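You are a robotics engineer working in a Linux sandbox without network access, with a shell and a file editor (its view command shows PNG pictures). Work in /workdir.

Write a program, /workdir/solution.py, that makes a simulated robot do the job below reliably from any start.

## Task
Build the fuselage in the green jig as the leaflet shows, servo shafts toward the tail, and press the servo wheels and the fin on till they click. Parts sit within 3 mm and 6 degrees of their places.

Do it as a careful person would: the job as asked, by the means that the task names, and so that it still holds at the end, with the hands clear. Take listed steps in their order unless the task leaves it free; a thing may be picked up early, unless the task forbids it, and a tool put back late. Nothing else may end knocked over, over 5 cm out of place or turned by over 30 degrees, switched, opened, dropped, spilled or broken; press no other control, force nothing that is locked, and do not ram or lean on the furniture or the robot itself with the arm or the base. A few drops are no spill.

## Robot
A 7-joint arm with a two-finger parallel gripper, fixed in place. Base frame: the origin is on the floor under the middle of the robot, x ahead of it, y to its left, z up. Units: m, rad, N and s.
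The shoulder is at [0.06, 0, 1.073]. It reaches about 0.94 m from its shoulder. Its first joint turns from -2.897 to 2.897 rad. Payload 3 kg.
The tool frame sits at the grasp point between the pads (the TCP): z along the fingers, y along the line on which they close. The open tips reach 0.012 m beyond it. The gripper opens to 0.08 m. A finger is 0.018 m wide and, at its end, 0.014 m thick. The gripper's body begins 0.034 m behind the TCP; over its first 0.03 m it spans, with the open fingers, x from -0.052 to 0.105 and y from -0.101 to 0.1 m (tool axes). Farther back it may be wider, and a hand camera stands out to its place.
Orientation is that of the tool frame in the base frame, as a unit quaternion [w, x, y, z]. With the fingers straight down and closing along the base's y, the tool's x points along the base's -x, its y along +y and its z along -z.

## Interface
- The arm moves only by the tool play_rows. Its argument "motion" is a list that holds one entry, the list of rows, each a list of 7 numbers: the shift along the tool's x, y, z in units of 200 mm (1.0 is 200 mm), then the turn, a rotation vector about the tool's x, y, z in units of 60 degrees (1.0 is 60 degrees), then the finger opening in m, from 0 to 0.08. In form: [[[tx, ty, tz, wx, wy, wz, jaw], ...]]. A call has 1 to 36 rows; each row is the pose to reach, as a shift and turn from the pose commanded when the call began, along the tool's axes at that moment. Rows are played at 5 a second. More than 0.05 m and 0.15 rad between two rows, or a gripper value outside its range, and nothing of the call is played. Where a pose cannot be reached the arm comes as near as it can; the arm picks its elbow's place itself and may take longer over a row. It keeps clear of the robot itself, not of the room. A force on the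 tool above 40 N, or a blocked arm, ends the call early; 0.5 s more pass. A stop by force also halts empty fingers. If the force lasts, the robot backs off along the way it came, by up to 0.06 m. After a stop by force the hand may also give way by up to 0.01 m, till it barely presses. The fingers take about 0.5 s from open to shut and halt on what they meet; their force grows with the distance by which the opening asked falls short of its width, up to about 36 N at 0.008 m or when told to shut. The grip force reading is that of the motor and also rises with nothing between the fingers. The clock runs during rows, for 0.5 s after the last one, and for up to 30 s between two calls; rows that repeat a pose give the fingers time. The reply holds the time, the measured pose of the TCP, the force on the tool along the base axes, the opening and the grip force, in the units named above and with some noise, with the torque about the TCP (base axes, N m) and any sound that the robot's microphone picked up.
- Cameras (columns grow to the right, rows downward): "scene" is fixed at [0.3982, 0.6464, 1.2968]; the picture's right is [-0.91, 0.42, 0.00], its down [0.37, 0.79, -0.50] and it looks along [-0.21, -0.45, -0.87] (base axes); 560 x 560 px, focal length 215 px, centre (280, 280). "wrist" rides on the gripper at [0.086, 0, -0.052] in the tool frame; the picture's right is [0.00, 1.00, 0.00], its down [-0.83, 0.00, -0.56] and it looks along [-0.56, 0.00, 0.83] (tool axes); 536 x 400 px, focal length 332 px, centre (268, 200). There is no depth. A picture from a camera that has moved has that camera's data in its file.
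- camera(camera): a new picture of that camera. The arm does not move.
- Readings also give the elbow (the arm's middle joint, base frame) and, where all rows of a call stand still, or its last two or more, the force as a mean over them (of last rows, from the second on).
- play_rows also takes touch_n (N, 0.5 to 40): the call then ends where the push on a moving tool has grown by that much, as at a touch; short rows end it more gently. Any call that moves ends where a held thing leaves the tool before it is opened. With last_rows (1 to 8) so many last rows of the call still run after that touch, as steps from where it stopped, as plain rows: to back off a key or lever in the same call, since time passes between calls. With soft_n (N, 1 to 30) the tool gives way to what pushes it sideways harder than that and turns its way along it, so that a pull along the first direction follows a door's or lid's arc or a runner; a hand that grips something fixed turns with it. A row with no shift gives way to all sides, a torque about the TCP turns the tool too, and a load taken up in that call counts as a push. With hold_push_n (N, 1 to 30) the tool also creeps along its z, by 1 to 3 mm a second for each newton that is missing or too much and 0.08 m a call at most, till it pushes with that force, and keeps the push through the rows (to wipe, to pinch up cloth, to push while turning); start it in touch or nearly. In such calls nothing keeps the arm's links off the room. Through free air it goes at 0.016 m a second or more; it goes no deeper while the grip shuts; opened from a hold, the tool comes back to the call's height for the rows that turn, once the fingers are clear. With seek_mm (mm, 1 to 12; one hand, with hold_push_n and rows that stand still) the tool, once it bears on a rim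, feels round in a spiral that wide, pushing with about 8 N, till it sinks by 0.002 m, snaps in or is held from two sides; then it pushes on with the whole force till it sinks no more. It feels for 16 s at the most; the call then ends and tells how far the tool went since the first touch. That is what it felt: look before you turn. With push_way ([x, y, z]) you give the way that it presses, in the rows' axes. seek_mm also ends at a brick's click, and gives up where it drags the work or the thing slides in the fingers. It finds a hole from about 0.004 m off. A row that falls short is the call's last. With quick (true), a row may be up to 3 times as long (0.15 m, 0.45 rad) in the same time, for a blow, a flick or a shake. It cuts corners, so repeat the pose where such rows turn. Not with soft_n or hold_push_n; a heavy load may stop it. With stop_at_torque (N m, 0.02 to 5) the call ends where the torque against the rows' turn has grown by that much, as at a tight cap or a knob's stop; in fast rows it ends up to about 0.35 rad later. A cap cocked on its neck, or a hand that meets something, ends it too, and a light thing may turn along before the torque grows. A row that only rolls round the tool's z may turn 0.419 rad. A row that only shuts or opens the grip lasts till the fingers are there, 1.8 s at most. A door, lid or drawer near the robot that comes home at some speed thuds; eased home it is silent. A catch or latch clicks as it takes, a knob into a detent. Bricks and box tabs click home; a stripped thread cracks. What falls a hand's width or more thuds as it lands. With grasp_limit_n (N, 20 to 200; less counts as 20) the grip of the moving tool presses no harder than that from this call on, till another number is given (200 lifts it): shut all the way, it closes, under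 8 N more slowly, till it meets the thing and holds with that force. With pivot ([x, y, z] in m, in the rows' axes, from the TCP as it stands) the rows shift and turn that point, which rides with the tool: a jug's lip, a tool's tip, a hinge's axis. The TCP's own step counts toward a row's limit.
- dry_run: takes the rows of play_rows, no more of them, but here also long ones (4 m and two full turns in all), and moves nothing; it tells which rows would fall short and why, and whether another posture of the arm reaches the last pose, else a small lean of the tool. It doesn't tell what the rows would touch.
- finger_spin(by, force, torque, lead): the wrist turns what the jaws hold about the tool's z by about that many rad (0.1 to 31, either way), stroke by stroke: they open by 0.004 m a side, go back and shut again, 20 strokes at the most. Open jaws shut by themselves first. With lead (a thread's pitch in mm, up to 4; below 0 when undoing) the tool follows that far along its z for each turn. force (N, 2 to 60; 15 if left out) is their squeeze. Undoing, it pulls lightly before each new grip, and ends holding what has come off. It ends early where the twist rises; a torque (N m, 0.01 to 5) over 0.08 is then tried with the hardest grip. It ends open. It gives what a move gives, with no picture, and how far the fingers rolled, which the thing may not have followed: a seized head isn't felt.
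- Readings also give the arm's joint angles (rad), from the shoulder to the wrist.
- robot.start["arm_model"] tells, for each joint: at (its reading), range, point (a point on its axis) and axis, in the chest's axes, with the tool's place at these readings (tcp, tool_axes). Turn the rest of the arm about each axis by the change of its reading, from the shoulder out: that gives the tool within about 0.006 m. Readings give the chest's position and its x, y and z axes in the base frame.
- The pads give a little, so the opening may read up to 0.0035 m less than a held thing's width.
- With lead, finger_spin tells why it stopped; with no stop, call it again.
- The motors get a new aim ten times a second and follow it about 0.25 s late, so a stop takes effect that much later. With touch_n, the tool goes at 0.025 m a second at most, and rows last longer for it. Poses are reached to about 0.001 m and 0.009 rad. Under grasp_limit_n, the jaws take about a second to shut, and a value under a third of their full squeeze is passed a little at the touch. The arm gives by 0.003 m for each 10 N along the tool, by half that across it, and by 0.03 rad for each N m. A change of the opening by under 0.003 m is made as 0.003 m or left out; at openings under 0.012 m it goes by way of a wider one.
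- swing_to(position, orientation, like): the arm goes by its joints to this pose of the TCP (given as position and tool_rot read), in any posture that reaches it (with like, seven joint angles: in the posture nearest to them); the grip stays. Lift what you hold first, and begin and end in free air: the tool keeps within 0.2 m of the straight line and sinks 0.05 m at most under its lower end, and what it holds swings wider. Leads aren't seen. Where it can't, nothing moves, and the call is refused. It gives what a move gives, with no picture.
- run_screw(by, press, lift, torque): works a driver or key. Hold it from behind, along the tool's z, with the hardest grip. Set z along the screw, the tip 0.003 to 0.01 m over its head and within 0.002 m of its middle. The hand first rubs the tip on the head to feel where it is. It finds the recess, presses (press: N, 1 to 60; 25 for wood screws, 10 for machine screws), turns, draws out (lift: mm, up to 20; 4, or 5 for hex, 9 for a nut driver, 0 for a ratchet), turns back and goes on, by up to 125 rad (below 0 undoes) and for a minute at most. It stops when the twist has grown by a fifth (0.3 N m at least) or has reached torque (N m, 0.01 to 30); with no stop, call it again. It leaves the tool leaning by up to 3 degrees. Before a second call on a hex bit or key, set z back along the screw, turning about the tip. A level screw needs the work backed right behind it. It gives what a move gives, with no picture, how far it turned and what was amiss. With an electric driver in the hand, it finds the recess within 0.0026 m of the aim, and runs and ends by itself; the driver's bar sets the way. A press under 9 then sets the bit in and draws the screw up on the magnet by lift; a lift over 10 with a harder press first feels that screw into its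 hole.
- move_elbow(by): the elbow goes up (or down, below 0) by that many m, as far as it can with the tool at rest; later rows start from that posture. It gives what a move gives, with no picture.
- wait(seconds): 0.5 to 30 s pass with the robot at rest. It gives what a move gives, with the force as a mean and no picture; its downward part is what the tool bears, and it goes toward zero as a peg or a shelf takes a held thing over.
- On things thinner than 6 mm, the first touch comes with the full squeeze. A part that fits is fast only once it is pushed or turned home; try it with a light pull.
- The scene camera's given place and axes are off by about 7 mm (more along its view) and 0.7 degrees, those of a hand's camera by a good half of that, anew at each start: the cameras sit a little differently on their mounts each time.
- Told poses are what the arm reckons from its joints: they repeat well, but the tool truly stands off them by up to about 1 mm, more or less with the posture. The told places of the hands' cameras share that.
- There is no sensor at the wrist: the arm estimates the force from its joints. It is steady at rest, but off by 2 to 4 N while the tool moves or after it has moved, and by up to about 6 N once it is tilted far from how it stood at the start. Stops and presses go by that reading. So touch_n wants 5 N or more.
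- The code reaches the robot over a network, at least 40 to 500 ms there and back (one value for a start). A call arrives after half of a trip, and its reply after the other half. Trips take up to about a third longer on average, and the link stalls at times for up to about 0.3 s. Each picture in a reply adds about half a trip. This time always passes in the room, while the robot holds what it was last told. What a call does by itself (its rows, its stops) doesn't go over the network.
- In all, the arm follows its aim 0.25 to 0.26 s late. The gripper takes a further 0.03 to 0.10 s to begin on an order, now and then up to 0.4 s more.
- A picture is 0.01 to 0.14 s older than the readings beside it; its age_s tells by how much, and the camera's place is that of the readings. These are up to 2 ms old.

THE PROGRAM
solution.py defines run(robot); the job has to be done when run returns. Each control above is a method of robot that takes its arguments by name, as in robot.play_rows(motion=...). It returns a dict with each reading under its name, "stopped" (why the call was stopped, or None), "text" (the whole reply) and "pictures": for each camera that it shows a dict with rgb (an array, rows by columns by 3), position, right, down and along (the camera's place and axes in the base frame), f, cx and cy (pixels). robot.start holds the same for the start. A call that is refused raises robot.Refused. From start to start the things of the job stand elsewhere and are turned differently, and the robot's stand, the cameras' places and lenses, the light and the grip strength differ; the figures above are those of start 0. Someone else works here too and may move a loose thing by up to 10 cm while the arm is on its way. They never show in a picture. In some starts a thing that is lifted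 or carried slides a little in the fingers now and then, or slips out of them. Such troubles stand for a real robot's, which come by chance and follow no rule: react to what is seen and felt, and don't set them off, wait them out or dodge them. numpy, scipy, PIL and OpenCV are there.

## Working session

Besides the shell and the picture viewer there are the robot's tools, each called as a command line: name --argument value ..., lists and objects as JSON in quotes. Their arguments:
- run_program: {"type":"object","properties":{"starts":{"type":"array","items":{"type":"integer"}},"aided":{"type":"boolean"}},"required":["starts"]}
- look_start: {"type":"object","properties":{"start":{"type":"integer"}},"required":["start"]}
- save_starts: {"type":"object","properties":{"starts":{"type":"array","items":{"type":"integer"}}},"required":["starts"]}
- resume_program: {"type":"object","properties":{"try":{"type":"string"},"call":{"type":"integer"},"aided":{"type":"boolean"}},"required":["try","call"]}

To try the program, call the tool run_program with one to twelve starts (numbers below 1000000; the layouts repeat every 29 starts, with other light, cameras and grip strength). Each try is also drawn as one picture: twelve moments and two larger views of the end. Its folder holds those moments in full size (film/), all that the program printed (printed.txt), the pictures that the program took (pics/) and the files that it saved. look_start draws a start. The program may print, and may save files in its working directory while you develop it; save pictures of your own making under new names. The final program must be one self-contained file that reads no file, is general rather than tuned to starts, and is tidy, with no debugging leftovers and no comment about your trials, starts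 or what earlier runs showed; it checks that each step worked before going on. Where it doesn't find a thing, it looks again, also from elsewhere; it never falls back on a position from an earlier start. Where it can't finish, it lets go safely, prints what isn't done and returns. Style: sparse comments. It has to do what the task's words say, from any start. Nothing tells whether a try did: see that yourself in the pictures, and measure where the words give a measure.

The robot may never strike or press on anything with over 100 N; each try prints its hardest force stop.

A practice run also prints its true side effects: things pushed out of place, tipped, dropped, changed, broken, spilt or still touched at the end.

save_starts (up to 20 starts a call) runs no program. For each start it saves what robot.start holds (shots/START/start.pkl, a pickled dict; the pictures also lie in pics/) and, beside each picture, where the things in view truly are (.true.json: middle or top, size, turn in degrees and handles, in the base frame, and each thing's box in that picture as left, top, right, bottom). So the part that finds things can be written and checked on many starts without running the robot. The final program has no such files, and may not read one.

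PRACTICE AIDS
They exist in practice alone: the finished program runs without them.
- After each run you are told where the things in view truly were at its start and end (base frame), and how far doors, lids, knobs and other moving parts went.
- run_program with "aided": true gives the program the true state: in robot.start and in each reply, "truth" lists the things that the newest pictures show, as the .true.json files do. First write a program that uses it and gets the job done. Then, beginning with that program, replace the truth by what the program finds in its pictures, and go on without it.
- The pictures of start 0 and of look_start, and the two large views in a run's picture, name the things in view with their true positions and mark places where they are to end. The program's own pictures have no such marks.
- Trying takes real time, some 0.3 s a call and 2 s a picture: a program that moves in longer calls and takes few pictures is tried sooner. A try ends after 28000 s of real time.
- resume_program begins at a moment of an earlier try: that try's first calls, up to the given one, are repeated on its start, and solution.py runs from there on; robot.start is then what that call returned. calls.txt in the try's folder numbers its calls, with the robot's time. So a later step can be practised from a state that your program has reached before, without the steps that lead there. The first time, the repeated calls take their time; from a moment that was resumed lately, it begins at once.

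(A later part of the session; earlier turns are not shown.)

View /workdir/tmp/a.png

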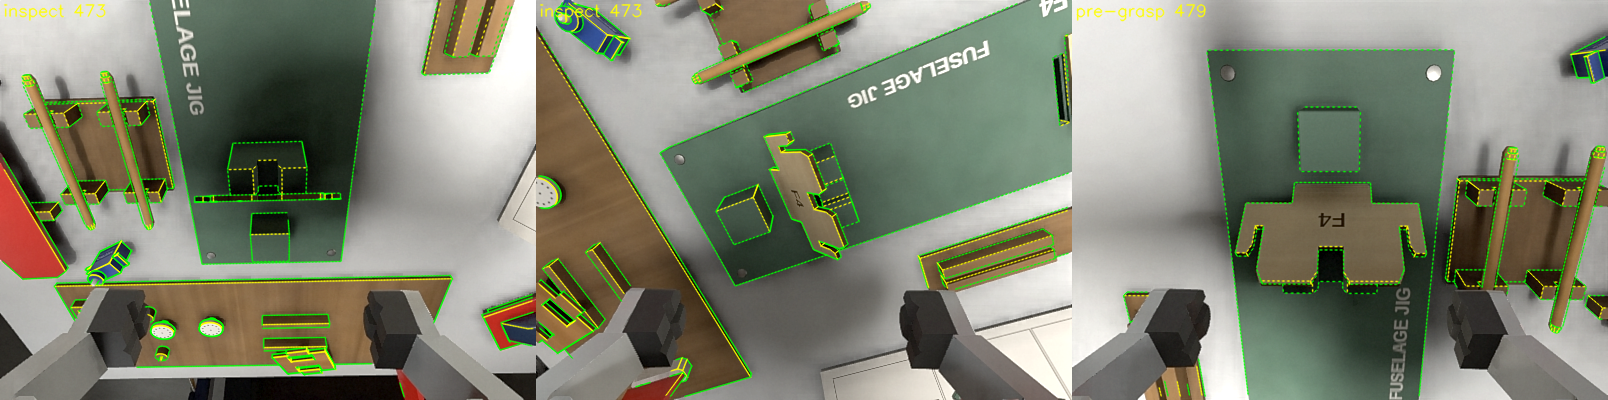

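```bash
cd /workdir && ls && wc -l src/* && cat src/f_parts.py
```

```text
DROP
STOP
__pycache__
ba.py
build.py
dev.py
ed.py
fin.py
final_032.py
hist.py
lay
lg.sh
lib0.py
meas.py
mont.py
pfit.py
pics
runs
shots
show.py
sim.py
sm.py
solution.py
src
src_015
src_020
src_028
src_029
src_031
src_032
src_033
src_034
src_035
start0
tmp
top.py
tr.py
   247 src/a_geometry.py
   121 src/b_models.py
   163 src/c_edges.py
   384 src/c_search.py
   100 src/d_jig.py
   230 src/e_arm.py
   209 src/f_parts.py
   342 src/g_bench.py
   379 src/h_plan.py
   551 src/i_build.py
    88 src/z_dev.py
  2814 total


# ---------------------------------------------------------------- the parts and their places

PAD = np.array(list(itertools.product(np.arange(-8.5, 9), [0], np.arange(-8.5, 12))))
HALF_TURN = turn(EZ, 180)
FORMERS = ('firewall', 'window former', 'forked former', 'low former')
AGAINST_CRADLE = [shift(410, 0, 16) @ flip @ shift(-29) @ turn(EY, 34) @ shift(-1.5) for flip in (np.eye(4), HALF_TURN)]
BOXY = ('battery', 'receiver', 'boom', 'servo')
SEARCH_ORDER = (*FORMERS, 'dowel', 'tailplane', 'fin', 'hatch', 'battery', 'servo', 'side', 'boom', 'servo plate',
                'receiver', 'servo wheel')
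RESTS_ON = {'side': FORMERS, 'boom': ('low former',), 'servo plate': ('side',), 'servo': ('servo plate',),
            'servo wheel': ('servo',), 'dowel': ('side',), 'tailplane': ('boom',), 'fin': ('boom',)}


class Grip:
    """A way to hold a part: the tool's pose in the part's frame, and the width between the pads."""

    def __init__(self, tool, width, cost):
        self.tool, self.width, self.cost = tool, width, cost


def out_of_sight(shape, tool):
    """The share of a held shape that lies behind the fingers, where the hand's camera misses it."""
    x, _, z = apply(inv(tool), shape.cloud[::20]).T
    return (x + 2.1 * z < -24).mean()


def tool_axes(across, down):
    return pose(axes=np.array([np.cross(across, down), across, down]).T)


def rated(shape, tools, width, cost):
    """Grips for those tool poses whose pads both meet the shape, either way round. Much contact is cheap."""
    tools = np.array(tools)
    touching = [shape.contains(place_all(tools, PAD + side * (width / 2 - 0.7) * EY).reshape(-1, 3)) for side in (-1, 1)]
    areas = (touching[0] & touching[1]).reshape(len(tools), -1).sum(1)
    wider = shape.contains(place_all(tools, finger_points(width + 1)[::2]).reshape(-1, 3)).reshape(len(tools), -1).any(1)
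    levers = np.linalg.norm(tools[:, :3, 3] - shape.middle, axis=1)
    return [Grip(tool @ flip, width, cost + 0.6 * math.log(1 + 100 / area) + lever / 80 + out_of_sight(shape, tool @ flip))
            for tool, area, lever in zip(tools, areas * ~wider, levers) if area > 2 for flip in (np.eye(4), HALF_TURN)]


def grips(shape, across, width, spots, backs=(0,), pitches=range(-60, 61, 10), cost=0.0):
    """Grips that shut across an axis, aimed at the spots and drawn back from them."""
    return rated(shape, [shift(*spot) @ tool_axes(across, EX if across[2] else -EZ) @ turn(EY, pitch) @ shift(z=-back)
                         for spot in spots for pitch in pitches for back in backs], width, cost)


def low_grips(shape, across, width, spots, downs=(-EZ,), pitches=range(-50, 51, 10), cost=0.0):
    """Grips whose fingertips, at the spots, just clear what the shape lies on."""
    tools = []
    for down, spot, pitch, clearance in itertools.product(downs, spots, pitches, (0.6, 1.6)):
        tool = shift(*spot) @ tool_axes(across, down) @ turn(EY, pitch) @ shift(z=-TIP)
        lowest = apply(tool, [(-9, 0, TIP), (9, 0, TIP)])
        lowest = lowest[lowest @ down > (lowest @ down).max() - 0.01].mean(0)
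        tools.append(shift(*spot - lowest + down * ((shape.corners @ down).max() - clearance - down @ spot)) @ tool)
    return rated(shape, tools, width, cost)


class Part:
    """One piece of the kit. It goes home along a straight line of the given length.

    Twins are the turns that leave it the same, stands the racks and slots that hold it up, faces its ways to lie.
    """

    def __init__(self, name, shape, holds, goal, travel, twins=(), stands=(), clicks=False, axis=None, faces=()):
        self.name, self.shape, self.grips, self.goal, self.travel = name, shape, tuple(holds), goal, travel
        self.twins = [np.eye(4), *twins]
        self.stands, self.clicks, self.axis = stands, clicks, axis
        self.faces = [np.eye(4)] * (name not in FORMERS) + list(faces)
        self.rests_on, self.labelled = RESTS_ON.get(name, ()), name in ('battery', 'receiver')
        self.size = (shape.high - shape.low).max()
        self.pose, self.prior, self.placed, self.clicked, self.dropped = None, None, False, False, False
        self.doubted = np.zeros(3)

    def cloud(self, T=None):
        return apply(self.pose if T is None else T, self.shape.cloud)

    def marks(self, T):
        return self.cloud(T)[::len(self.shape.cloud) // 16]

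    def way(self, grip):
        """The direction in which it goes home. A dowel goes sideways, held by its end and under the camera."""
        if self.axis != 1:
            return -EZ
        way = -np.sign(grip.tool[1, 3]) * EY
        return way if abs(grip.tool[1, 3]) > 42 and way @ grip.tool[:3, 0] > 0 and way @ grip.tool[:3, 2] > -0.1 else None

    def tidy(self, T):
        """Of the poses that look the same as T, the one that is turned most like the goal."""
        if self.axis is not None:
            axis = T[:3, self.axis]
            x = unit(np.cross(axis, EZ) + 0.03 * np.cross(axis, np.cross(EX, axis)) * (self.axis == 2))
            T = pose(T[:3, 3], np.array([x, axis, np.cross(x, axis)] if self.axis == 1 else [x, np.cross(axis, x), axis]).T)
        return max((T @ twin for twin in self.twins), key=lambda other: np.trace(other) + 3 * other[2, 2])

    def error(self):
        """How far the part is from its goal, in mm and degrees."""
        distance = np.linalg.norm(apply(self.pose, self.shape.middle) - apply(self.goal, self.shape.middle))
        if self.axis is None:
            return distance, apart(self.goal, self.pose)[1]
        return distance, math.acos(np.clip(self.pose[self.axis, self.axis], -1, 1)) / DEG

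    def flat(self):
        """Whether it lies on the table as a thin sheet."""
        return apply(self.pose, self.shape.corners)[:, 2].max() < 5.5

    def threaded(self):
        """Whether it is a dowel that sticks in a hole."""
        near = np.abs(self.cloud() - self.goal[:3, 3]) < (6, 33, 6)
        return self.axis == 1 and near.all(1).any()

    def core(self):
        """Points a little way inside it."""
        picks = slice(0, None, 1 + len(self.shape.skin) // 400)
        return apply(self.pose, self.shape.skin[picks] - 1.3 * self.shape.skin_normal[picks])

    def seated(self):
        """Whether it sits in its place, though maybe not yet true."""
        x, y, z = np.abs(apply(self.pose, self.shape.middle) - apply(self.goal, self.shape.middle))
        if self.axis == 1:
            return x < 5 and y < 18 and z < 6 and self.error()[1] < 8
        return self.clicked or x < 5 and y < 5 and z < 1.2 + self.clicks and self.error()[1] < 5

    def within(self, mm, degrees):
        return self.pose is not None and (np.array(self.error()) < (mm, degrees)).all()


def kit():
    """The parts in the leaflet's order."""
    all_round, slight = range(-180, 180, 10), range(-30, 31, 10)
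    on_side, on_end = [turn(EX, 90), turn(EX, -90)], [turn(EY, 90), turn(EY, -90)]
    parts = []
    for name, shape, goal in (('battery', Shape(battery()), shift(45, 0, 35)),
                              ('receiver', Shape(receiver(), 1.5), shift(135, 0, 40))):
        length, width, _ = 2 * shape.high
        holds = grips(shape, EX, length, [(0, 0, 0)], range(0, 25, 3), all_round, length / 200)
        holds += grips(shape, EY, width, [(0, 0, 0)], range(0, 37, 3), all_round, width / 200)
        parts.append(Part(name, shape, holds, goal, 9, [HALF_TURN], faces=[*on_side, *on_end, turn(EX, 180)]))
    for name, prisms, x, rack in zip(FORMERS, formers(), SLOTS, (97, 321, -15, 209)):
        shape = Shape(prisms)
        top = shape.high[2]
        holds = grips(shape, EX, 3, [(0, y, top - depth) for y in (-22, 0, 22) for depth in (4, 8, 14, 20)], pitches=slight)
        holds += grips(shape, EY, 58.4, [(0, 0, top - 8)], (0, 4, 8), cost=3)
        holds += grips(shape, EX, 3, [(0, 0, top / 2)], range(14, 45, 6), range(-180, 180, 20), 3)
        holds += low_grips(shape, EY, 58.4, [(0, 0, max(top - 18, 40))], (EX, -EX), range(-55, 56, 5), 3)
        holds += low_grips(shape, EY, 58.4, [(0, 0, 47.5)], (EX, -EX), (0,), 3)
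        holds += low_grips(shape, EY, 36, [(0, 0, 2)], (EX, -EX), (0,), 3.5)
        holds += low_grips(shape, EZ, top - 12, [(0, y, top / 2 + 6) for y in (-29, 29)], (EX, -EX), (-15, 0, 15), 3)
        stands = [shift(rack, 105, 4) @ turn(EZ, 90)]
        stands += [shift(later, 0, 5) for later in SLOTS[2:]] if name == 'window former' else AGAINST_CRADLE
        parts.append(Part(name, shape, holds, shift(x, 0, 5), 11, [HALF_TURN], stands, faces=on_end))
    shape = Shape(side())
    holds = grips(shape, EY, 3, [(x, 0, z) for x in (-20, 0, 20) for z in (52, 58)], pitches=slight)
    holds += grips(shape, EY, 3, [(x, 0, 39) for x in (-120, -95, -70, 65, 120)], pitches=range(-40, 41, 10))
    holds += low_grips(shape, EX, 34, [(45, 0, 23.5)], (EY, -EY), (-50, -45, -40, 40, 45, 50), 3)
    holds += low_grips(shape, EZ, 45, [(x, 0, 22.5) for x in (-100, -70)], (EY, -EY), (-15, 0, 15), 3)
    holds += low_grips(shape, EZ, 66, [(x, 0, 33) for x in (-20, 0, 20)], (EY, -EY), slight, 3)
    parts += [Part('side', shape, holds, shift(135, y, 16), 25, faces=on_side) for y in (31, -31)]
    shape = Shape(boom())
    holds = grips(shape, EY, 10, [(x, 0, 0) for x in range(-130, 100, 15)], (0, 3, 6, 8, 10), range(-40, 41, 10))
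    holds += grips(shape, EZ, 10, [(x, 0, 0) for x in range(-130, 100, 45)], (3, 8), all_round, 2)
    holds += grips(shape, EY, 10, [(x, 0, 0) for x in range(-130, 100, 45)], (3, 8), range(150, 211, 15), 2)
    holds += grips(shape, EX, 14, [(-60, 0, 0)], (18, 19, 20), all_round, 2)
    parts.append(Part('boom', shape, holds, shift(330, 0, 43), 18, stands=[shift(115, -98, 25)], faces=on_side))
    shape = Shape(servo_plate(), 1.5)
    holds = grips(shape, EX, 52, [(0, y, 0) for y in (-12, 0, 12)], (4, 7, 9), range(-30, 31, 5))
    holds += low_grips(shape, EX, 52, [(0, y, 0) for y in (-20, -10, 0, 10, 20)], pitches=range(-45, 46, 5))
    holds += grips(shape, EY, 73, [(0, 0, 0)], (4, 7, 9), range(-30, 31, 5), 1)
    holds += low_grips(shape, EY, 73, [(0, 0, 0)], pitches=range(-45, 46, 5), cost=1)
    holds += grips(shape, EZ, 3, [(0, 0, 0)], (18, 24, 30), range(-180, 180, 15), 3)
    parts.append(Part('servo plate', shape, holds, shift(225, 0, 60.5), 7, [HALF_TURN, turn(EX, 180), turn(EY, 180)]))
    shape = Shape(servo(), 1.2)
    holds = grips(shape, EX, 22.8, [(0, 0, 5)], (9.7, 11), range(-40, 41, 10))
    holds += grips(shape, EY, 11.8, [(0, 0, 3), (0, 0, -5)], (0, 5, 10, 13), all_round, 0.7)
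    holds += grips(shape, EX, 32, [(0, 0, 1)], (0, 3, 6, 9), all_round, 0.7)
    holds += low_grips(shape, EX, 32, [(0, 0, z) for z in (-2, 1, 4)], (EY, -EY), range(-55, 56, 5), 0.7)
    parts += [Part('servo', shape, holds, shift(225, y, 62), 16, faces=on_side) for y in (17, -17)]
    shape = Shape(wheel(), 1.2)
    holds = grips(shape, EX, 21, [(0, 0, 7.2)], (4, 6, 8, 10), range(-70, 71, 10))
    holds += grips(shape, EX, 21, [(0, 0, 7.2)], (5, 9), [*range(-130, -79, 10), *range(80, 131, 10)], 1)
    holds += low_grips(shape, EX, 21, [(0, 0, 7.2)], (EZ,), range(-50, 51, 5), 1)
    holds = [Grip(turn(EZ, a) @ g.tool, g.width, g.cost) for g in holds for a in range(0, 180, 30)]
    parts += [Part('servo wheel', shape, holds, shift(230.5, y, 74), 4, [turn(EZ, a) for a in range(30, 360, 30)],
                   clicks=True, axis=2, faces=[turn(EX, a) for a in (41, 90, 180)]) for y in (17, -17)]
    shape = Shape(dowel())
    holds = grips(shape, EX, 6, [(0, y, 0) for y in (-46, -44, 44, 46)], (1, 3), range(-20, 21, 10))
    holds += low_grips(shape, EX, 6, [(0, y, 0) for y in (-40, -12, 0, 12, 40)], pitches=slight)
    parts += [Part('dowel', shape, holds, shift(135 + x, 0, 72), 83, [HALF_TURN], [shift(410, y, 19) @ turn(EZ, 90)],
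                   axis=1) for x, y in zip(DOWEL_HOLES, (-80, -120))]
    shape = Shape(hatch())
    holds = grips(shape, EY, 36, [(x, 0, 12) for x in (0, 8, 16, 24)], (6, 8, 10, 13), range(-50, 51, 10))
    holds += grips(shape, EY, 65, [(x, 0, 1.5) for x in (-25, 0, 25)], (6, 9, 11), range(-50, 51, 10), 1)
    holds += grips(shape, EY, 65, [(x, 0, 1.5) for x in (-30, 0, 30)], (5, 9), range(60, 301, 10), 2)
    holds += grips(shape, EX, 72, [(0, y, -2.5) for y in (-24, 0, 24)], (10, 12, 14), range(120, 241, 10), 2)
    parts.append(Part('hatch', shape, holds, shift(39.3, 0, 61), 5, faces=[turn(EY, 110), turn(EY, 180)]))
    shape = Shape(tailplane())
    holds = grips(shape, EX, 58, [(0, y, 0) for y in (-8, 0, 8)], (4, 6, 8, 10), range(-45, 46, 5))
    holds += low_grips(shape, EX, 58, [(0, 0, 0)], pitches=range(-45, 46, 5))
    parts.append(Part('tailplane', shape, holds, shift(465, 0, 53), 13, [turn(EX, 180)],
                      [shift(410, -185, 14) @ turn(EZ, 90)]))
    shape = Shape(fin())
    holds = grips(shape, EY, 4, [(x, 0, z) for x in (8, 15) for z in (53, 60)], pitches=slight)
    root = Shape([box('red', -24, 29.5, -3, 3, 6, 16)])
    holds += grips(root, EX, 53.5, [(2.75, y, 11) for y in (-4, -2, 0, 2, 4)], (7, 9), range(-140, 141, 5), 2)
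    parts.append(Part('fin', shape, holds, shift(465, 0, 55), 9, stands=[shift(600, 115, 4)], clicks=True,
                      faces=[turn(EX, 94), turn(EX, -94)]))
    return parts
```

```bash
cd /workdir && cat src/h_plan.py
```

```text
# ---------------------------------------------------------------- planning a move

Hold = collections.namedtuple('Hold', 'grip twin cost opening rough way', defaults=[None])
Plan = collections.namedtuple('Plan', 'hold target opening cost rest')
Drag = collections.namedtuple('Drag', 'tool target cost')
REGRIP = 2.0
BACK_OUT = 10
SCATTER = np.array([shift(5, 0), shift(-3, 4), shift(-3, -4)])
# play of each finger, room around it, price
PLAYS = ((7, 4, 0), (11, 2, 0.2), (7, 1, 0.4), (4.5, 1, 0.6), (3, 1, 1.2), (21, 2, 0.5))


def upward(tool):
    """The direction nearest to straight up that runs along the pads."""
    return unit(EZ - tool[2, 1] * tool[:3, 1])


def grounded(part, attitude):
    """The part in this attitude, on the table at the origin."""
    return shift(*-apply(attitude, part.shape.middle)[:2], -part.cloud(attitude)[:, 2].min()) @ attitude


def slants(part, face):
    """The attitudes from which the part, once let go, falls onto a face; each with its price."""
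    def height(T):
        return apply(grounded(part, T), part.shape.centre)[2]

    ways = [face]
    for axis in (EX, EY, -EX, -EY):
        brink = 3 + 3 * np.argmax(np.r_[np.diff([height(turn(axis, angle) @ face) for angle in range(3, 85, 3)]), 0] <= 0)
        ways += [turn(axis, angle) @ face for angle in (8, 15, 25, 35, 50, 60, 68) if angle < brink - 2]
    return [(T, apart(face, T)[1] / 15 + max(height(T) - height(face), 0) / 6) for T in ways]


def tightness(room, part, poses, tools, widths, leaving=False):
    """For each of a part's poses and each tool on it: how tight it is there (inf: no room), and the opening.

    The poses differ in place and heading only. Fingers that leave back out of a window before they rise.
    """
    own, first, placed = Room([part.cloud(poses[0])]), poses[0] @ tools, poses[:, None] @ tools
    lean = np.arccos(np.clip(-first[:, 2, 2], -1, 1)) / DEG
    fine = (lean < 62) & (np.abs(first[:, 2, 1]) < 0.7)
    fine[fine] = own.gap(first[fine], PALM.corners, 4) > 2
    fine[fine] = own.gap(first[fine], PALM.cloud, 4) > 2
    fine = np.tile(fine, (len(poses), 1))
    for points in (PALM.corners, PALM.cloud):
        fine[fine] = room.gap(placed[fine], points, 4) > 2
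    costs, openings = np.full(fine.shape, np.inf), np.zeros(fine.shape)
    below = np.zeros(fine.shape)
    for width in set(widths[fine.any(0)]):
        rest = fine & (widths == width)
        below[rest] = room.gap(placed[rest], finger_points(width), 0)
        rest &= below > 0.1
        for play, margin, price in PLAYS[:-1] if leaving else PLAYS:
            opening = np.clip(width + 2 * play, 12, 80)
            free = rest.any(0)
            free[free] = own.gap(first[free] @ shift(z=-BACK_OUT * (leaving and part.name == 'side')), finger_points(opening - 3), 0) > 0
            fits = rest & free
            fits[fits] = room.gap(placed[fits], finger_points(opening), margin) > 0.1
            fits[fits] = room.gap(placed[fits], finger_points(width + play), 0) > 0.1
            costs[fits], openings[fits] = price, opening
            rest &= ~fits
    return costs + (lean / 35) ** 2 + 0.4 * (below < 2), openings


def on_bare_table(part, T, grips, leaving=False):
    tools, widths = np.array([g.tool for g in grips]), np.array([g.width for g in grips])
    return tightness(Room([np.zeros((1, 3))]), part, T[None], tools, widths, leaving)[0][0]


@functools.cache
def taking(part):
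    """Per face and grip: the cost of taking the part off that face."""
    return [np.min([on_bare_table(part, grounded(part, face @ twin), part.grips) for twin in part.twins], 0)
            + [g.cost for g in part.grips] for face in part.faces]


@functools.cache
def laying(part, grips):
    """The ways to lay the part down: the pose let go, the face that it ends on, the price, and the cost per grip."""
    ways = [(shift(z=height) @ grounded(part, T), k, price + height / 3) for k, face in enumerate(part.faces)
            for T, price in slants(part, face) for height in ((0, 4, 9) if part.size < 25 and price < 1 else (0,))]
    return [(T, k, price, price + on_bare_table(part, T, grips, True)) for T, k, price in ways]


def bites(part, tools):
    """Centres tools on what lies between their fingers. Returns them, the widths, and how unsure each bite is."""
    picks = slice(0, None, 1 + len(part.shape.points) // 900)
    local = inv(part.pose) @ tools
    x, y, z = np.einsum('nji,npj->inp', local[:, :3, :3], part.shape.points[picks] - local[:, None, :3, 3])
    depth, column = np.minimum(9 - np.abs(x), TIP - z) * (z > -9), (np.abs(x) < 9) & (z < TIP) & (z > -35)
    ends, spans, doubt = [], [], 0
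    for side in (-1, 1):
        ends.append(np.where(column, side * y, -99).max(1))
        touch = (depth > 0) & (side * y > ends[-1][:, None] - 0.8)
        square = np.maximum(*(side * local[:, :3, 1] @ n[picks].T for n in (part.shape.n1, part.shape.n2)))
        doubt += (np.arccos((square * touch).max(1).clip(0, 1)) / (25 * DEG)) ** 2 + 1 / ((depth * touch).max(1) + 0.01)
        spans.append([np.where(touch, way, -99).max(1) for way in (x, z, -x, -z)])
    widths = np.ceil(sum(ends))
    askew = np.maximum(-(spans[0] + np.roll(spans[1], 2, 0)).min(0) - 1.5, 0) / np.maximum(widths, 1)
    return sideways(tools, (ends[1] - ends[0]) / 2), widths, doubt + (askew / 0.35) ** 2


def sideways(tools, distances):
    moved = tools.copy()
    moved[:, :3, 3] += tools[:, :3, 1] * distances[:, None]
    return moved


class Planner:
    """Finds grips for one part among all else that is on the bench."""

    def __init__(self, bench, part, *ignored, built=0):
        self.bench, self.part = bench, part
        self.room = bench.room(part, *ignored, built=built)
        self.later = bench.room(part, *ignored, built=bench.parts.index(part))
        self.built = [(p.shape, p.pose if p.placed else p.goal) for k, p in enumerate(bench.parts) if p.placed or k < built]

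    def roof(self):
        return Room([np.zeros((1, 3)), *(apply(T, shape.cloud) for shape, T in self.built)])

    def covered(self):
        """Whether the part lies under the fuselage."""
        core = self.part.core()
        astray = self.part.error()[0] > 25 and not self.part.threaded()
        return astray and (self.roof.height(core, 0) > core[:, 2] + 3).mean() > 0.03

    def wedged(self):
        return FIXTURES.contains(self.part.core()).mean() > (0.04 if self.bench.setbacks else 0.12)

    def ways_out(self):
        """If the part cannot be lifted where it lies: the shortest level shifts that free it."""
        if not (self.covered() or self.wedged()):
            return []
        core, ways = self.part.core(), []

        def sunk(points):
            return np.any([shape.contains(apply(inv(T), points)) for shape, T in [(FIXTURES, np.eye(4)), *self.built]], 0).mean()

        for length, yaw in itertools.product(range(2, 90, 2), range(0, 360, 30)):
            way = length * turn(EZ, yaw)[:3, 0]
            if (yaw not in dict(ways) and (self.roof.height(core + way, 3) < core[:, 2]).all() and not sunk(core + way)
                    and all(sunk(core + share * way) < sunk(core) + 0.02 for share in (0.25, 0.5, 0.75))):
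                ways.append((yaw, way))
        return [way for _, way in ways]

    def freeing(self, holds):
        """Those of the holds that get the part out to where it can be lifted, each with its way there."""
        if not self.ways_out:
            return holds
        found = []
        for hold in holds:
            tool = self.part.pose @ hold.twin @ hold.grip.tool
            hand = np.vstack([finger_points(hold.grip.width), PALM.cloud])
            ways = (way for way in self.ways_out
                    if self.room.gap([shift(*share * way) @ tool for share in (0.3, 0.6, 1)], hand, 0).min() > 0)
            found += [hold._replace(way=way, cost=hold.cost + np.linalg.norm(way) / 15) for way in itertools.islice(ways, 1)]
        return found

    def rate(self, poses, grips, twin=np.eye(4), room=None, leaving=False):
        """For the part at each pose and each grip on it: how awkward it is (inf: impossible), and the opening."""
        bench, room, poses = self.bench, room or self.room, np.asarray(poses)
        tools = twin @ np.array([g.tool for g in grips])
        costs, openings = tightness(room, self.part, poses, tools, np.array([g.width for g in grips]), leaving)
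        fine = np.isfinite(costs)
        if fine.any():
            hands = (poses[:, None] @ tools)[fine]
            marks = place_all(poses, self.part.marks(np.eye(4)))[np.nonzero(fine)[0]]
            costs[fine] += (bench.effort(hands) + room.hidden(marks, (hands @ bench.mount)[:, :3, 3] + 25 * EZ)
                            + np.where(off_walls(place_all(hands, PALM_HULL), 14), 0, np.inf))
        return costs, openings

    def holds(self, grips, axis=EZ, skew=0, twins=None):
        """The ways to take the part from where it lies.

        With a skew the pads meet it at that angle and turn it roughly square as they shut.
        """
        part = self.part
        spin, found = turn(axis @ part.pose[:3, :3], skew), []
        for twin in (twins or part.twins) if grips else ():
            pads = place_all(twin @ np.array([g.tool for g in grips]), 5 * EZ[None])[:, 0]
            turned = np.tile(spin @ twin, (len(grips), 1, 1))
            turned[:, :3, 3] += pads - pads @ spin[:3, :3].T
            (costs,), (openings,) = self.rate([part.pose], grips, turned)
            if skew and axis[2]:
                costs[self.room.gap(part.pose @ turned, part.shape.cloud[::7], 0) < -1.5] = np.inf
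            found += [Hold(grip, T, cost + grip.cost + (skew / 22) ** 2 + bool(skew) * (1 + 3 * part.flat()), opening, bool(skew))
                      for grip, T, cost, opening in zip(grips, turned, costs, openings) if np.isfinite(cost)]
        return self.freeing(found)

    def chance_grips(self, count=500):
        """Grips found by dropping the fingers at random on two sides of the part, as far as there is room."""
        part, tips = self.part, FINGER_SKIN[FINGER_SKIN[:, 2] > -9]
        angles = RANDOM.uniform(-1, 1, (count, 3)) * (180, 50, 30) * (RANDOM.random((count, 3)) < (1, 0.7, 0.3))
        tools = np.tile(np.eye(4), (count, 1, 1))
        tools[:, :3, :3] = DOWN[:3, :3] @ Rotation.from_euler('ZYX', angles, degrees=True).as_matrix()
        on_pad = RANDOM.uniform((-9, 0, -2), (9, 0, TIP), (count, 3))
        tools[:, :3, 3] = RANDOM.choice(part.cloud(), count) - np.einsum('nij,nj->ni', tools[:, :3, :3], on_pad)
        tools, widths, _ = bites(part, tools)
        gaps = [self.room.gap(sideways(tools @ flip, widths / 2 + play), tips, 1)
                for flip in (np.eye(4), HALF_TURN) for play in (0, 3)]
        tools[:, 2, 3] += np.maximum(0.7 - np.min(gaps, 0), 0)
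        tools, widths, doubts = bites(part, tools)
        doubts += np.linalg.norm(tools[:, :3, 3] - apply(part.pose, part.shape.middle), axis=1) / 80
        return [Grip(inv(part.pose) @ tool, width, doubt) for tool, width, doubt in zip(tools, widths, doubts)
                if 2 < width < 75 and doubt < 10]

    def pinches(self, rounds=6):
        """Holds beyond the part's own grips. They only serve to get it to a better place."""
        holds = []
        for _ in range(rounds):
            grips = sorted((grip for _ in range(18) for grip in self.chance_grips()), key=lambda grip: grip.cost)
            holds += self.holds(grips[:700], twins=self.part.twins[:1])
            if sum(hold.cost < 5 for hold in holds) > 5:
                break
        return [hold._replace(rough=True) for hold in sorted(holds, key=lambda hold: hold.cost)[:60]]

    def all_holds(self):
        part = self.part
        holds = self.holds(part.grips)
        if min((hold.cost for hold in holds), default=np.inf) < 3:
            return holds
        if part.size < 90 and part.axis is None:
            holds += [hold for skew in (-40, -28, -15, 15, 28, 40) for hold in self.holds(part.grips, EZ, skew)]
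        for k in (0, 1) if part.name in BOXY else ():
            slope = math.asin(np.clip(part.pose[2, k], -1, 1)) / DEG
            if 3 < abs(slope) < 25:
                across = [grip for grip in part.grips if abs(grip.tool[k, 1]) > 0.9]
                holds += self.holds(across, unit(np.cross(EZ, part.pose[:3, k])), slope)
        return holds

    def best(self, holds, targets, onward=0.0):
        """The cheapest plan with one of these holds and one of these targets."""
        if not len(holds) or not len(targets):
            return None
        costs, openings = self.rate(targets, [hold.grip for hold in holds], leaving=True)
        costs = costs + [hold.cost for hold in holds] + np.reshape(onward, (-1, 1))
        i, j = np.unravel_index(costs.argmin(), costs.shape)
        return Plan(holds[j], targets[i], openings[i, j], costs[i, j], targets[i]) if np.isfinite(costs[i, j]) else None

    def final_costs(self, room=None):
        """Per grip: the cost of putting the part in its place with it."""
        barred = [0 if self.part.way(g) is not None else np.inf for g in self.part.grips]
        return self.rate([self.part.goal], self.part.grips, room=room, leaving=True)[0][0] + barred

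    def direct(self):
        grips = [g for g, cost in zip(self.part.grips, self.final_costs()) if np.isfinite(cost)]
        return self.best(self.holds(grips), [self.part.goal])

    def free_stands(self):
        """The part's stands that are empty, each with its price."""
        part = self.part
        loose = Room([other.cloud() for other in self.bench.known(part)])
        return [(T, 1.5 * (k > 0)) for k, T in enumerate(part.stands) if loose.gap([T], part.shape.cloud, 3)[0] > 0
                and (part is self.bench.held or max(apart(part.pose, T)) > 5)]

    def outlook(self):
        """Works back from the goal over a bare table: the cost of the rest of the way, per face and per grip."""
        part, prices = self.part, np.array([g.cost for g in self.part.grips])
        final = straight = self.final_costs(self.later)
        for stand, price in self.free_stands():
            there = self.rate([stand], part.grips)[0][0]
            final = np.minimum(final, there + price + REGRIP + (there + prices + straight).min())
        ahead = final
        for _ in range(3):
            worth = [REGRIP + (costs + ahead).min() for costs in taking(part)]
            ahead = np.min([final, *(costs + worth[k] for _, k, _, costs in laying(part, part.grips))], 0)
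        return worth, ahead

    def onward(self, poses, ahead, most=16):
        """Per pose at rest: the cost of taking the part from there to its goal when its turn comes."""
        part, costs = self.part, []
        grips = [g for g, cost in zip(part.grips, ahead) if np.isfinite(cost)]
        rest = np.array([g.cost for g in grips]) + ahead[np.isfinite(ahead)]
        for twin in part.twins[:4] if grips else ():
            picks = varied(grips, on_bare_table(part, poses[0] @ twin, grips) + rest, most if len(poses) > 1 else 200)
            if picks:
                costs.append((self.rate(poses, [grips[k] for k in picks], twin, self.later)[0] + rest[picks]).min(1))
        return REGRIP + np.min(costs or [np.full(len(poses), np.inf)], 0)

    def spots(self, lying, tools, awkward=None):
        """Places on bare table for the part as it lies at the origin, where one of the tools fits; the best first.

        If it comes to rest in an awkward pose, the few places are picked where it can be taken from that.
        """
        footprint = self.part.cloud(lying)[::len(self.part.shape.cloud) // 100] * (1, 1, 0)
        places = np.array([shift(x, y) for x in range(-170, 680, 15) for y in range(-230, 330, 15)])
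        places = (places[:, None] @ np.array([turn(EZ, yaw) for yaw in range(0, 360, 30)])).reshape(-1, 4, 4)
        for points in (footprint[::12], footprint):
            spread = place_all(places, points)[..., :2]
            on_table = ((spread > TABLE.low[:2] + 30) & (spread < TABLE.high[:2] - 30)).all((1, 2))
            places = places[on_table & (self.room.gap(places, points, 8) >= 0)]
        hands = (places[:, None] @ lying @ tools).reshape(-1, 4, 4)
        fits = (self.room.gap(hands, PALM.corners, 4) > 2) & off_walls(place_all(hands, PALM_HULL), 14)
        places = places[fits.reshape(len(places), len(tools)).any(1)]
        reach = np.linalg.norm(self.bench.told(places)[:, :2, 3] - self.bench.arm.kinematics.point[0, :2], axis=1)
        cost = ((reach - 550) / 200) ** 2 + sum(self.room.gap(places, footprint, margin) < 0 for margin in (16, 30))
        due = next(p for p in self.bench.parts if not p.placed)
        if due is not self.part and due.pose is not None:
            cost += 3 * (np.linalg.norm(places[:, :2, 3] - due.pose[:2, 3], axis=1) < 130 + self.part.size / 2)
        ahead = 3 * self.onward(places @ awkward, self.outlook[1], 6) if awkward is not None and len(places) else 0
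        picks = np.argsort(cost + ahead + RANDOM.random(len(places)))[:60 if self.part.size > 25 else 200]
        return places[picks], cost[picks] / 3

    def parking(self, holds):
        """The best plan that lays the part in a stand or on free ground, so that it can be taken on from there."""
        if not holds:
            return None
        part, (worth, ahead) = self.part, self.outlook
        plans = [self.best(holds, [stand], price + self.onward(stand[None], ahead)) for stand, price in self.free_stands()]
        grips = part.grips if holds[0].grip in part.grips else tuple(hold.grip for hold in holds)
        index, so_far = [grips.index(hold.grip) for hold in holds], np.array([hold.cost for hold in holds])
        layings = [(T, k, price, so_far + costs[index] + worth[k]) for T, k, price, costs in laying(part, grips)]
        for T, face, price, costs in sorted(layings, key=lambda way: way[-1].min())[:5]:
            mine, rest = [holds[k] for k in varied([hold.grip for hold in holds], costs, 16)], grounded(part, part.faces[face])
            if mine and costs.min() < min((plan.cost for plan in filter(None, plans)), default=np.inf) - 1:
                tools = np.array([hold.grip.tool for hold in mine[:6]])
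                places, crowding = self.spots(T, tools, rest if worth[face] > 8 else None)
                if len(places):
                    onward = self.onward((SCATTER[:, None] @ places @ rest).reshape(-1, 4, 4), ahead).reshape(len(SCATTER), -1)
                    plan = self.best(mine, places @ T, onward.max(0) + crowding + price)
                    plans.append(plan and plan._replace(rest=plan.target @ inv(T) @ rest))
        return min(filter(None, plans), key=lambda plan: plan.cost, default=None)

    def staging(self):
        return self.parking(self.all_holds())

    def dragging(self, count=5000):
        """The best way to slide a flat part over the table, under the shut fingertips, to where it is easier to take."""
        part, room, cloud = self.part, self.room, self.part.cloud()
        if not part.flat():
            return None
        moves = np.array([shift(*length * turn(EZ, yaw)[:3, 0]) for yaw in range(0, 360, 20) for length in (30, 60, 90, 130)])
        footprint, ends = cloud[::5] * (1, 1, 0), place_all(moves, cloud[::40])[..., :2]
        free = ((ends > TABLE.low[:2] + 30) & (ends < TABLE.high[:2] - 30)).all((1, 2))
        for share, margin in ((0.2, 0), (0.4, 0), (0.6, 0), (0.8, 2), (1, 6)):
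            free &= room.gap(np.eye(4) + share * (moves - np.eye(4)), footprint, margin) >= 0
        if not free.any():
            return None
        moves, tools = moves[free], np.tile(np.eye(4), (count, 1, 1))
        angles = RANDOM.uniform(-1, 1, (count, 3)) * (180, 45, 20) * (RANDOM.random((count, 3)) < (1, 0.9, 0.7))
        tools[:, :3, :3] = DOWN[:3, :3] @ Rotation.from_euler('ZYX', angles, degrees=True).as_matrix()
        top = cloud[cloud[:, 2] > cloud[:, 2].max() - 1]
        crowds = cKDTree(top).query_ball_point(top, 7, return_length=True)
        lowest = np.sign(-tools[:, 2, :3].round(6)) * (9, 14, TIP)
        tools[:, :3, 3] = RANDOM.choice(top[crowds >= np.median(crowds)], count) - np.einsum('nij,nj->ni', tools[:, :3, :3], lowest)

        def awkward(poses):
            fine, costs = off_walls(place_all(poses, PALM_HULL), 14), np.full(len(poses), np.inf)
            for points, least in ((PALM.corners, 2), (PALM.cloud, 2), (finger_points(0), 1)):
                fine[fine] = room.gap(poses[fine], points, 4) > least
            if fine.any():
                costs[fine] = self.bench.effort(poses[fine]) + 3 + 3 * poses[fine, 2, 2]
            return costs

        here, *ahead = self.onward(np.array([np.eye(4), *moves]) @ part.pose, self.outlook[1])
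        ahead = np.where(ahead < here - 2, ahead + np.linalg.norm(moves[:, :2, 3], axis=1) / 150, np.inf)
        costs = awkward(tools)
        i, j = (k.ravel() for k in np.meshgrid(np.argsort(ahead)[:16], np.argsort(costs)[:24]))
        totals = 3 + ahead[i] + np.max([costs[j], *(awkward(m @ tools[j]) for m in ((np.eye(4) + moves[i]) / 2, moves[i]))], 0)
        k = totals.argmin()
        return Drag(tools[j[k]], moves[i[k]] @ part.pose, totals[k]) if np.isfinite(totals[k]) else None


def varied(grips, costs, most):
    """The indices of the cheapest grips that are not much alike."""
    picks = []
    for k in np.argsort(costs)[:np.isfinite(costs).sum()]:
        tool = grips[k].tool
        if all(np.abs(tool - grips[j].tool)[:3, 3].max() > 8 or np.abs(tool - grips[j].tool)[:3, :3].max() > 0.12 for j in picks):
            picks.append(k)
        if len(picks) == most:
            break
    return picks
```

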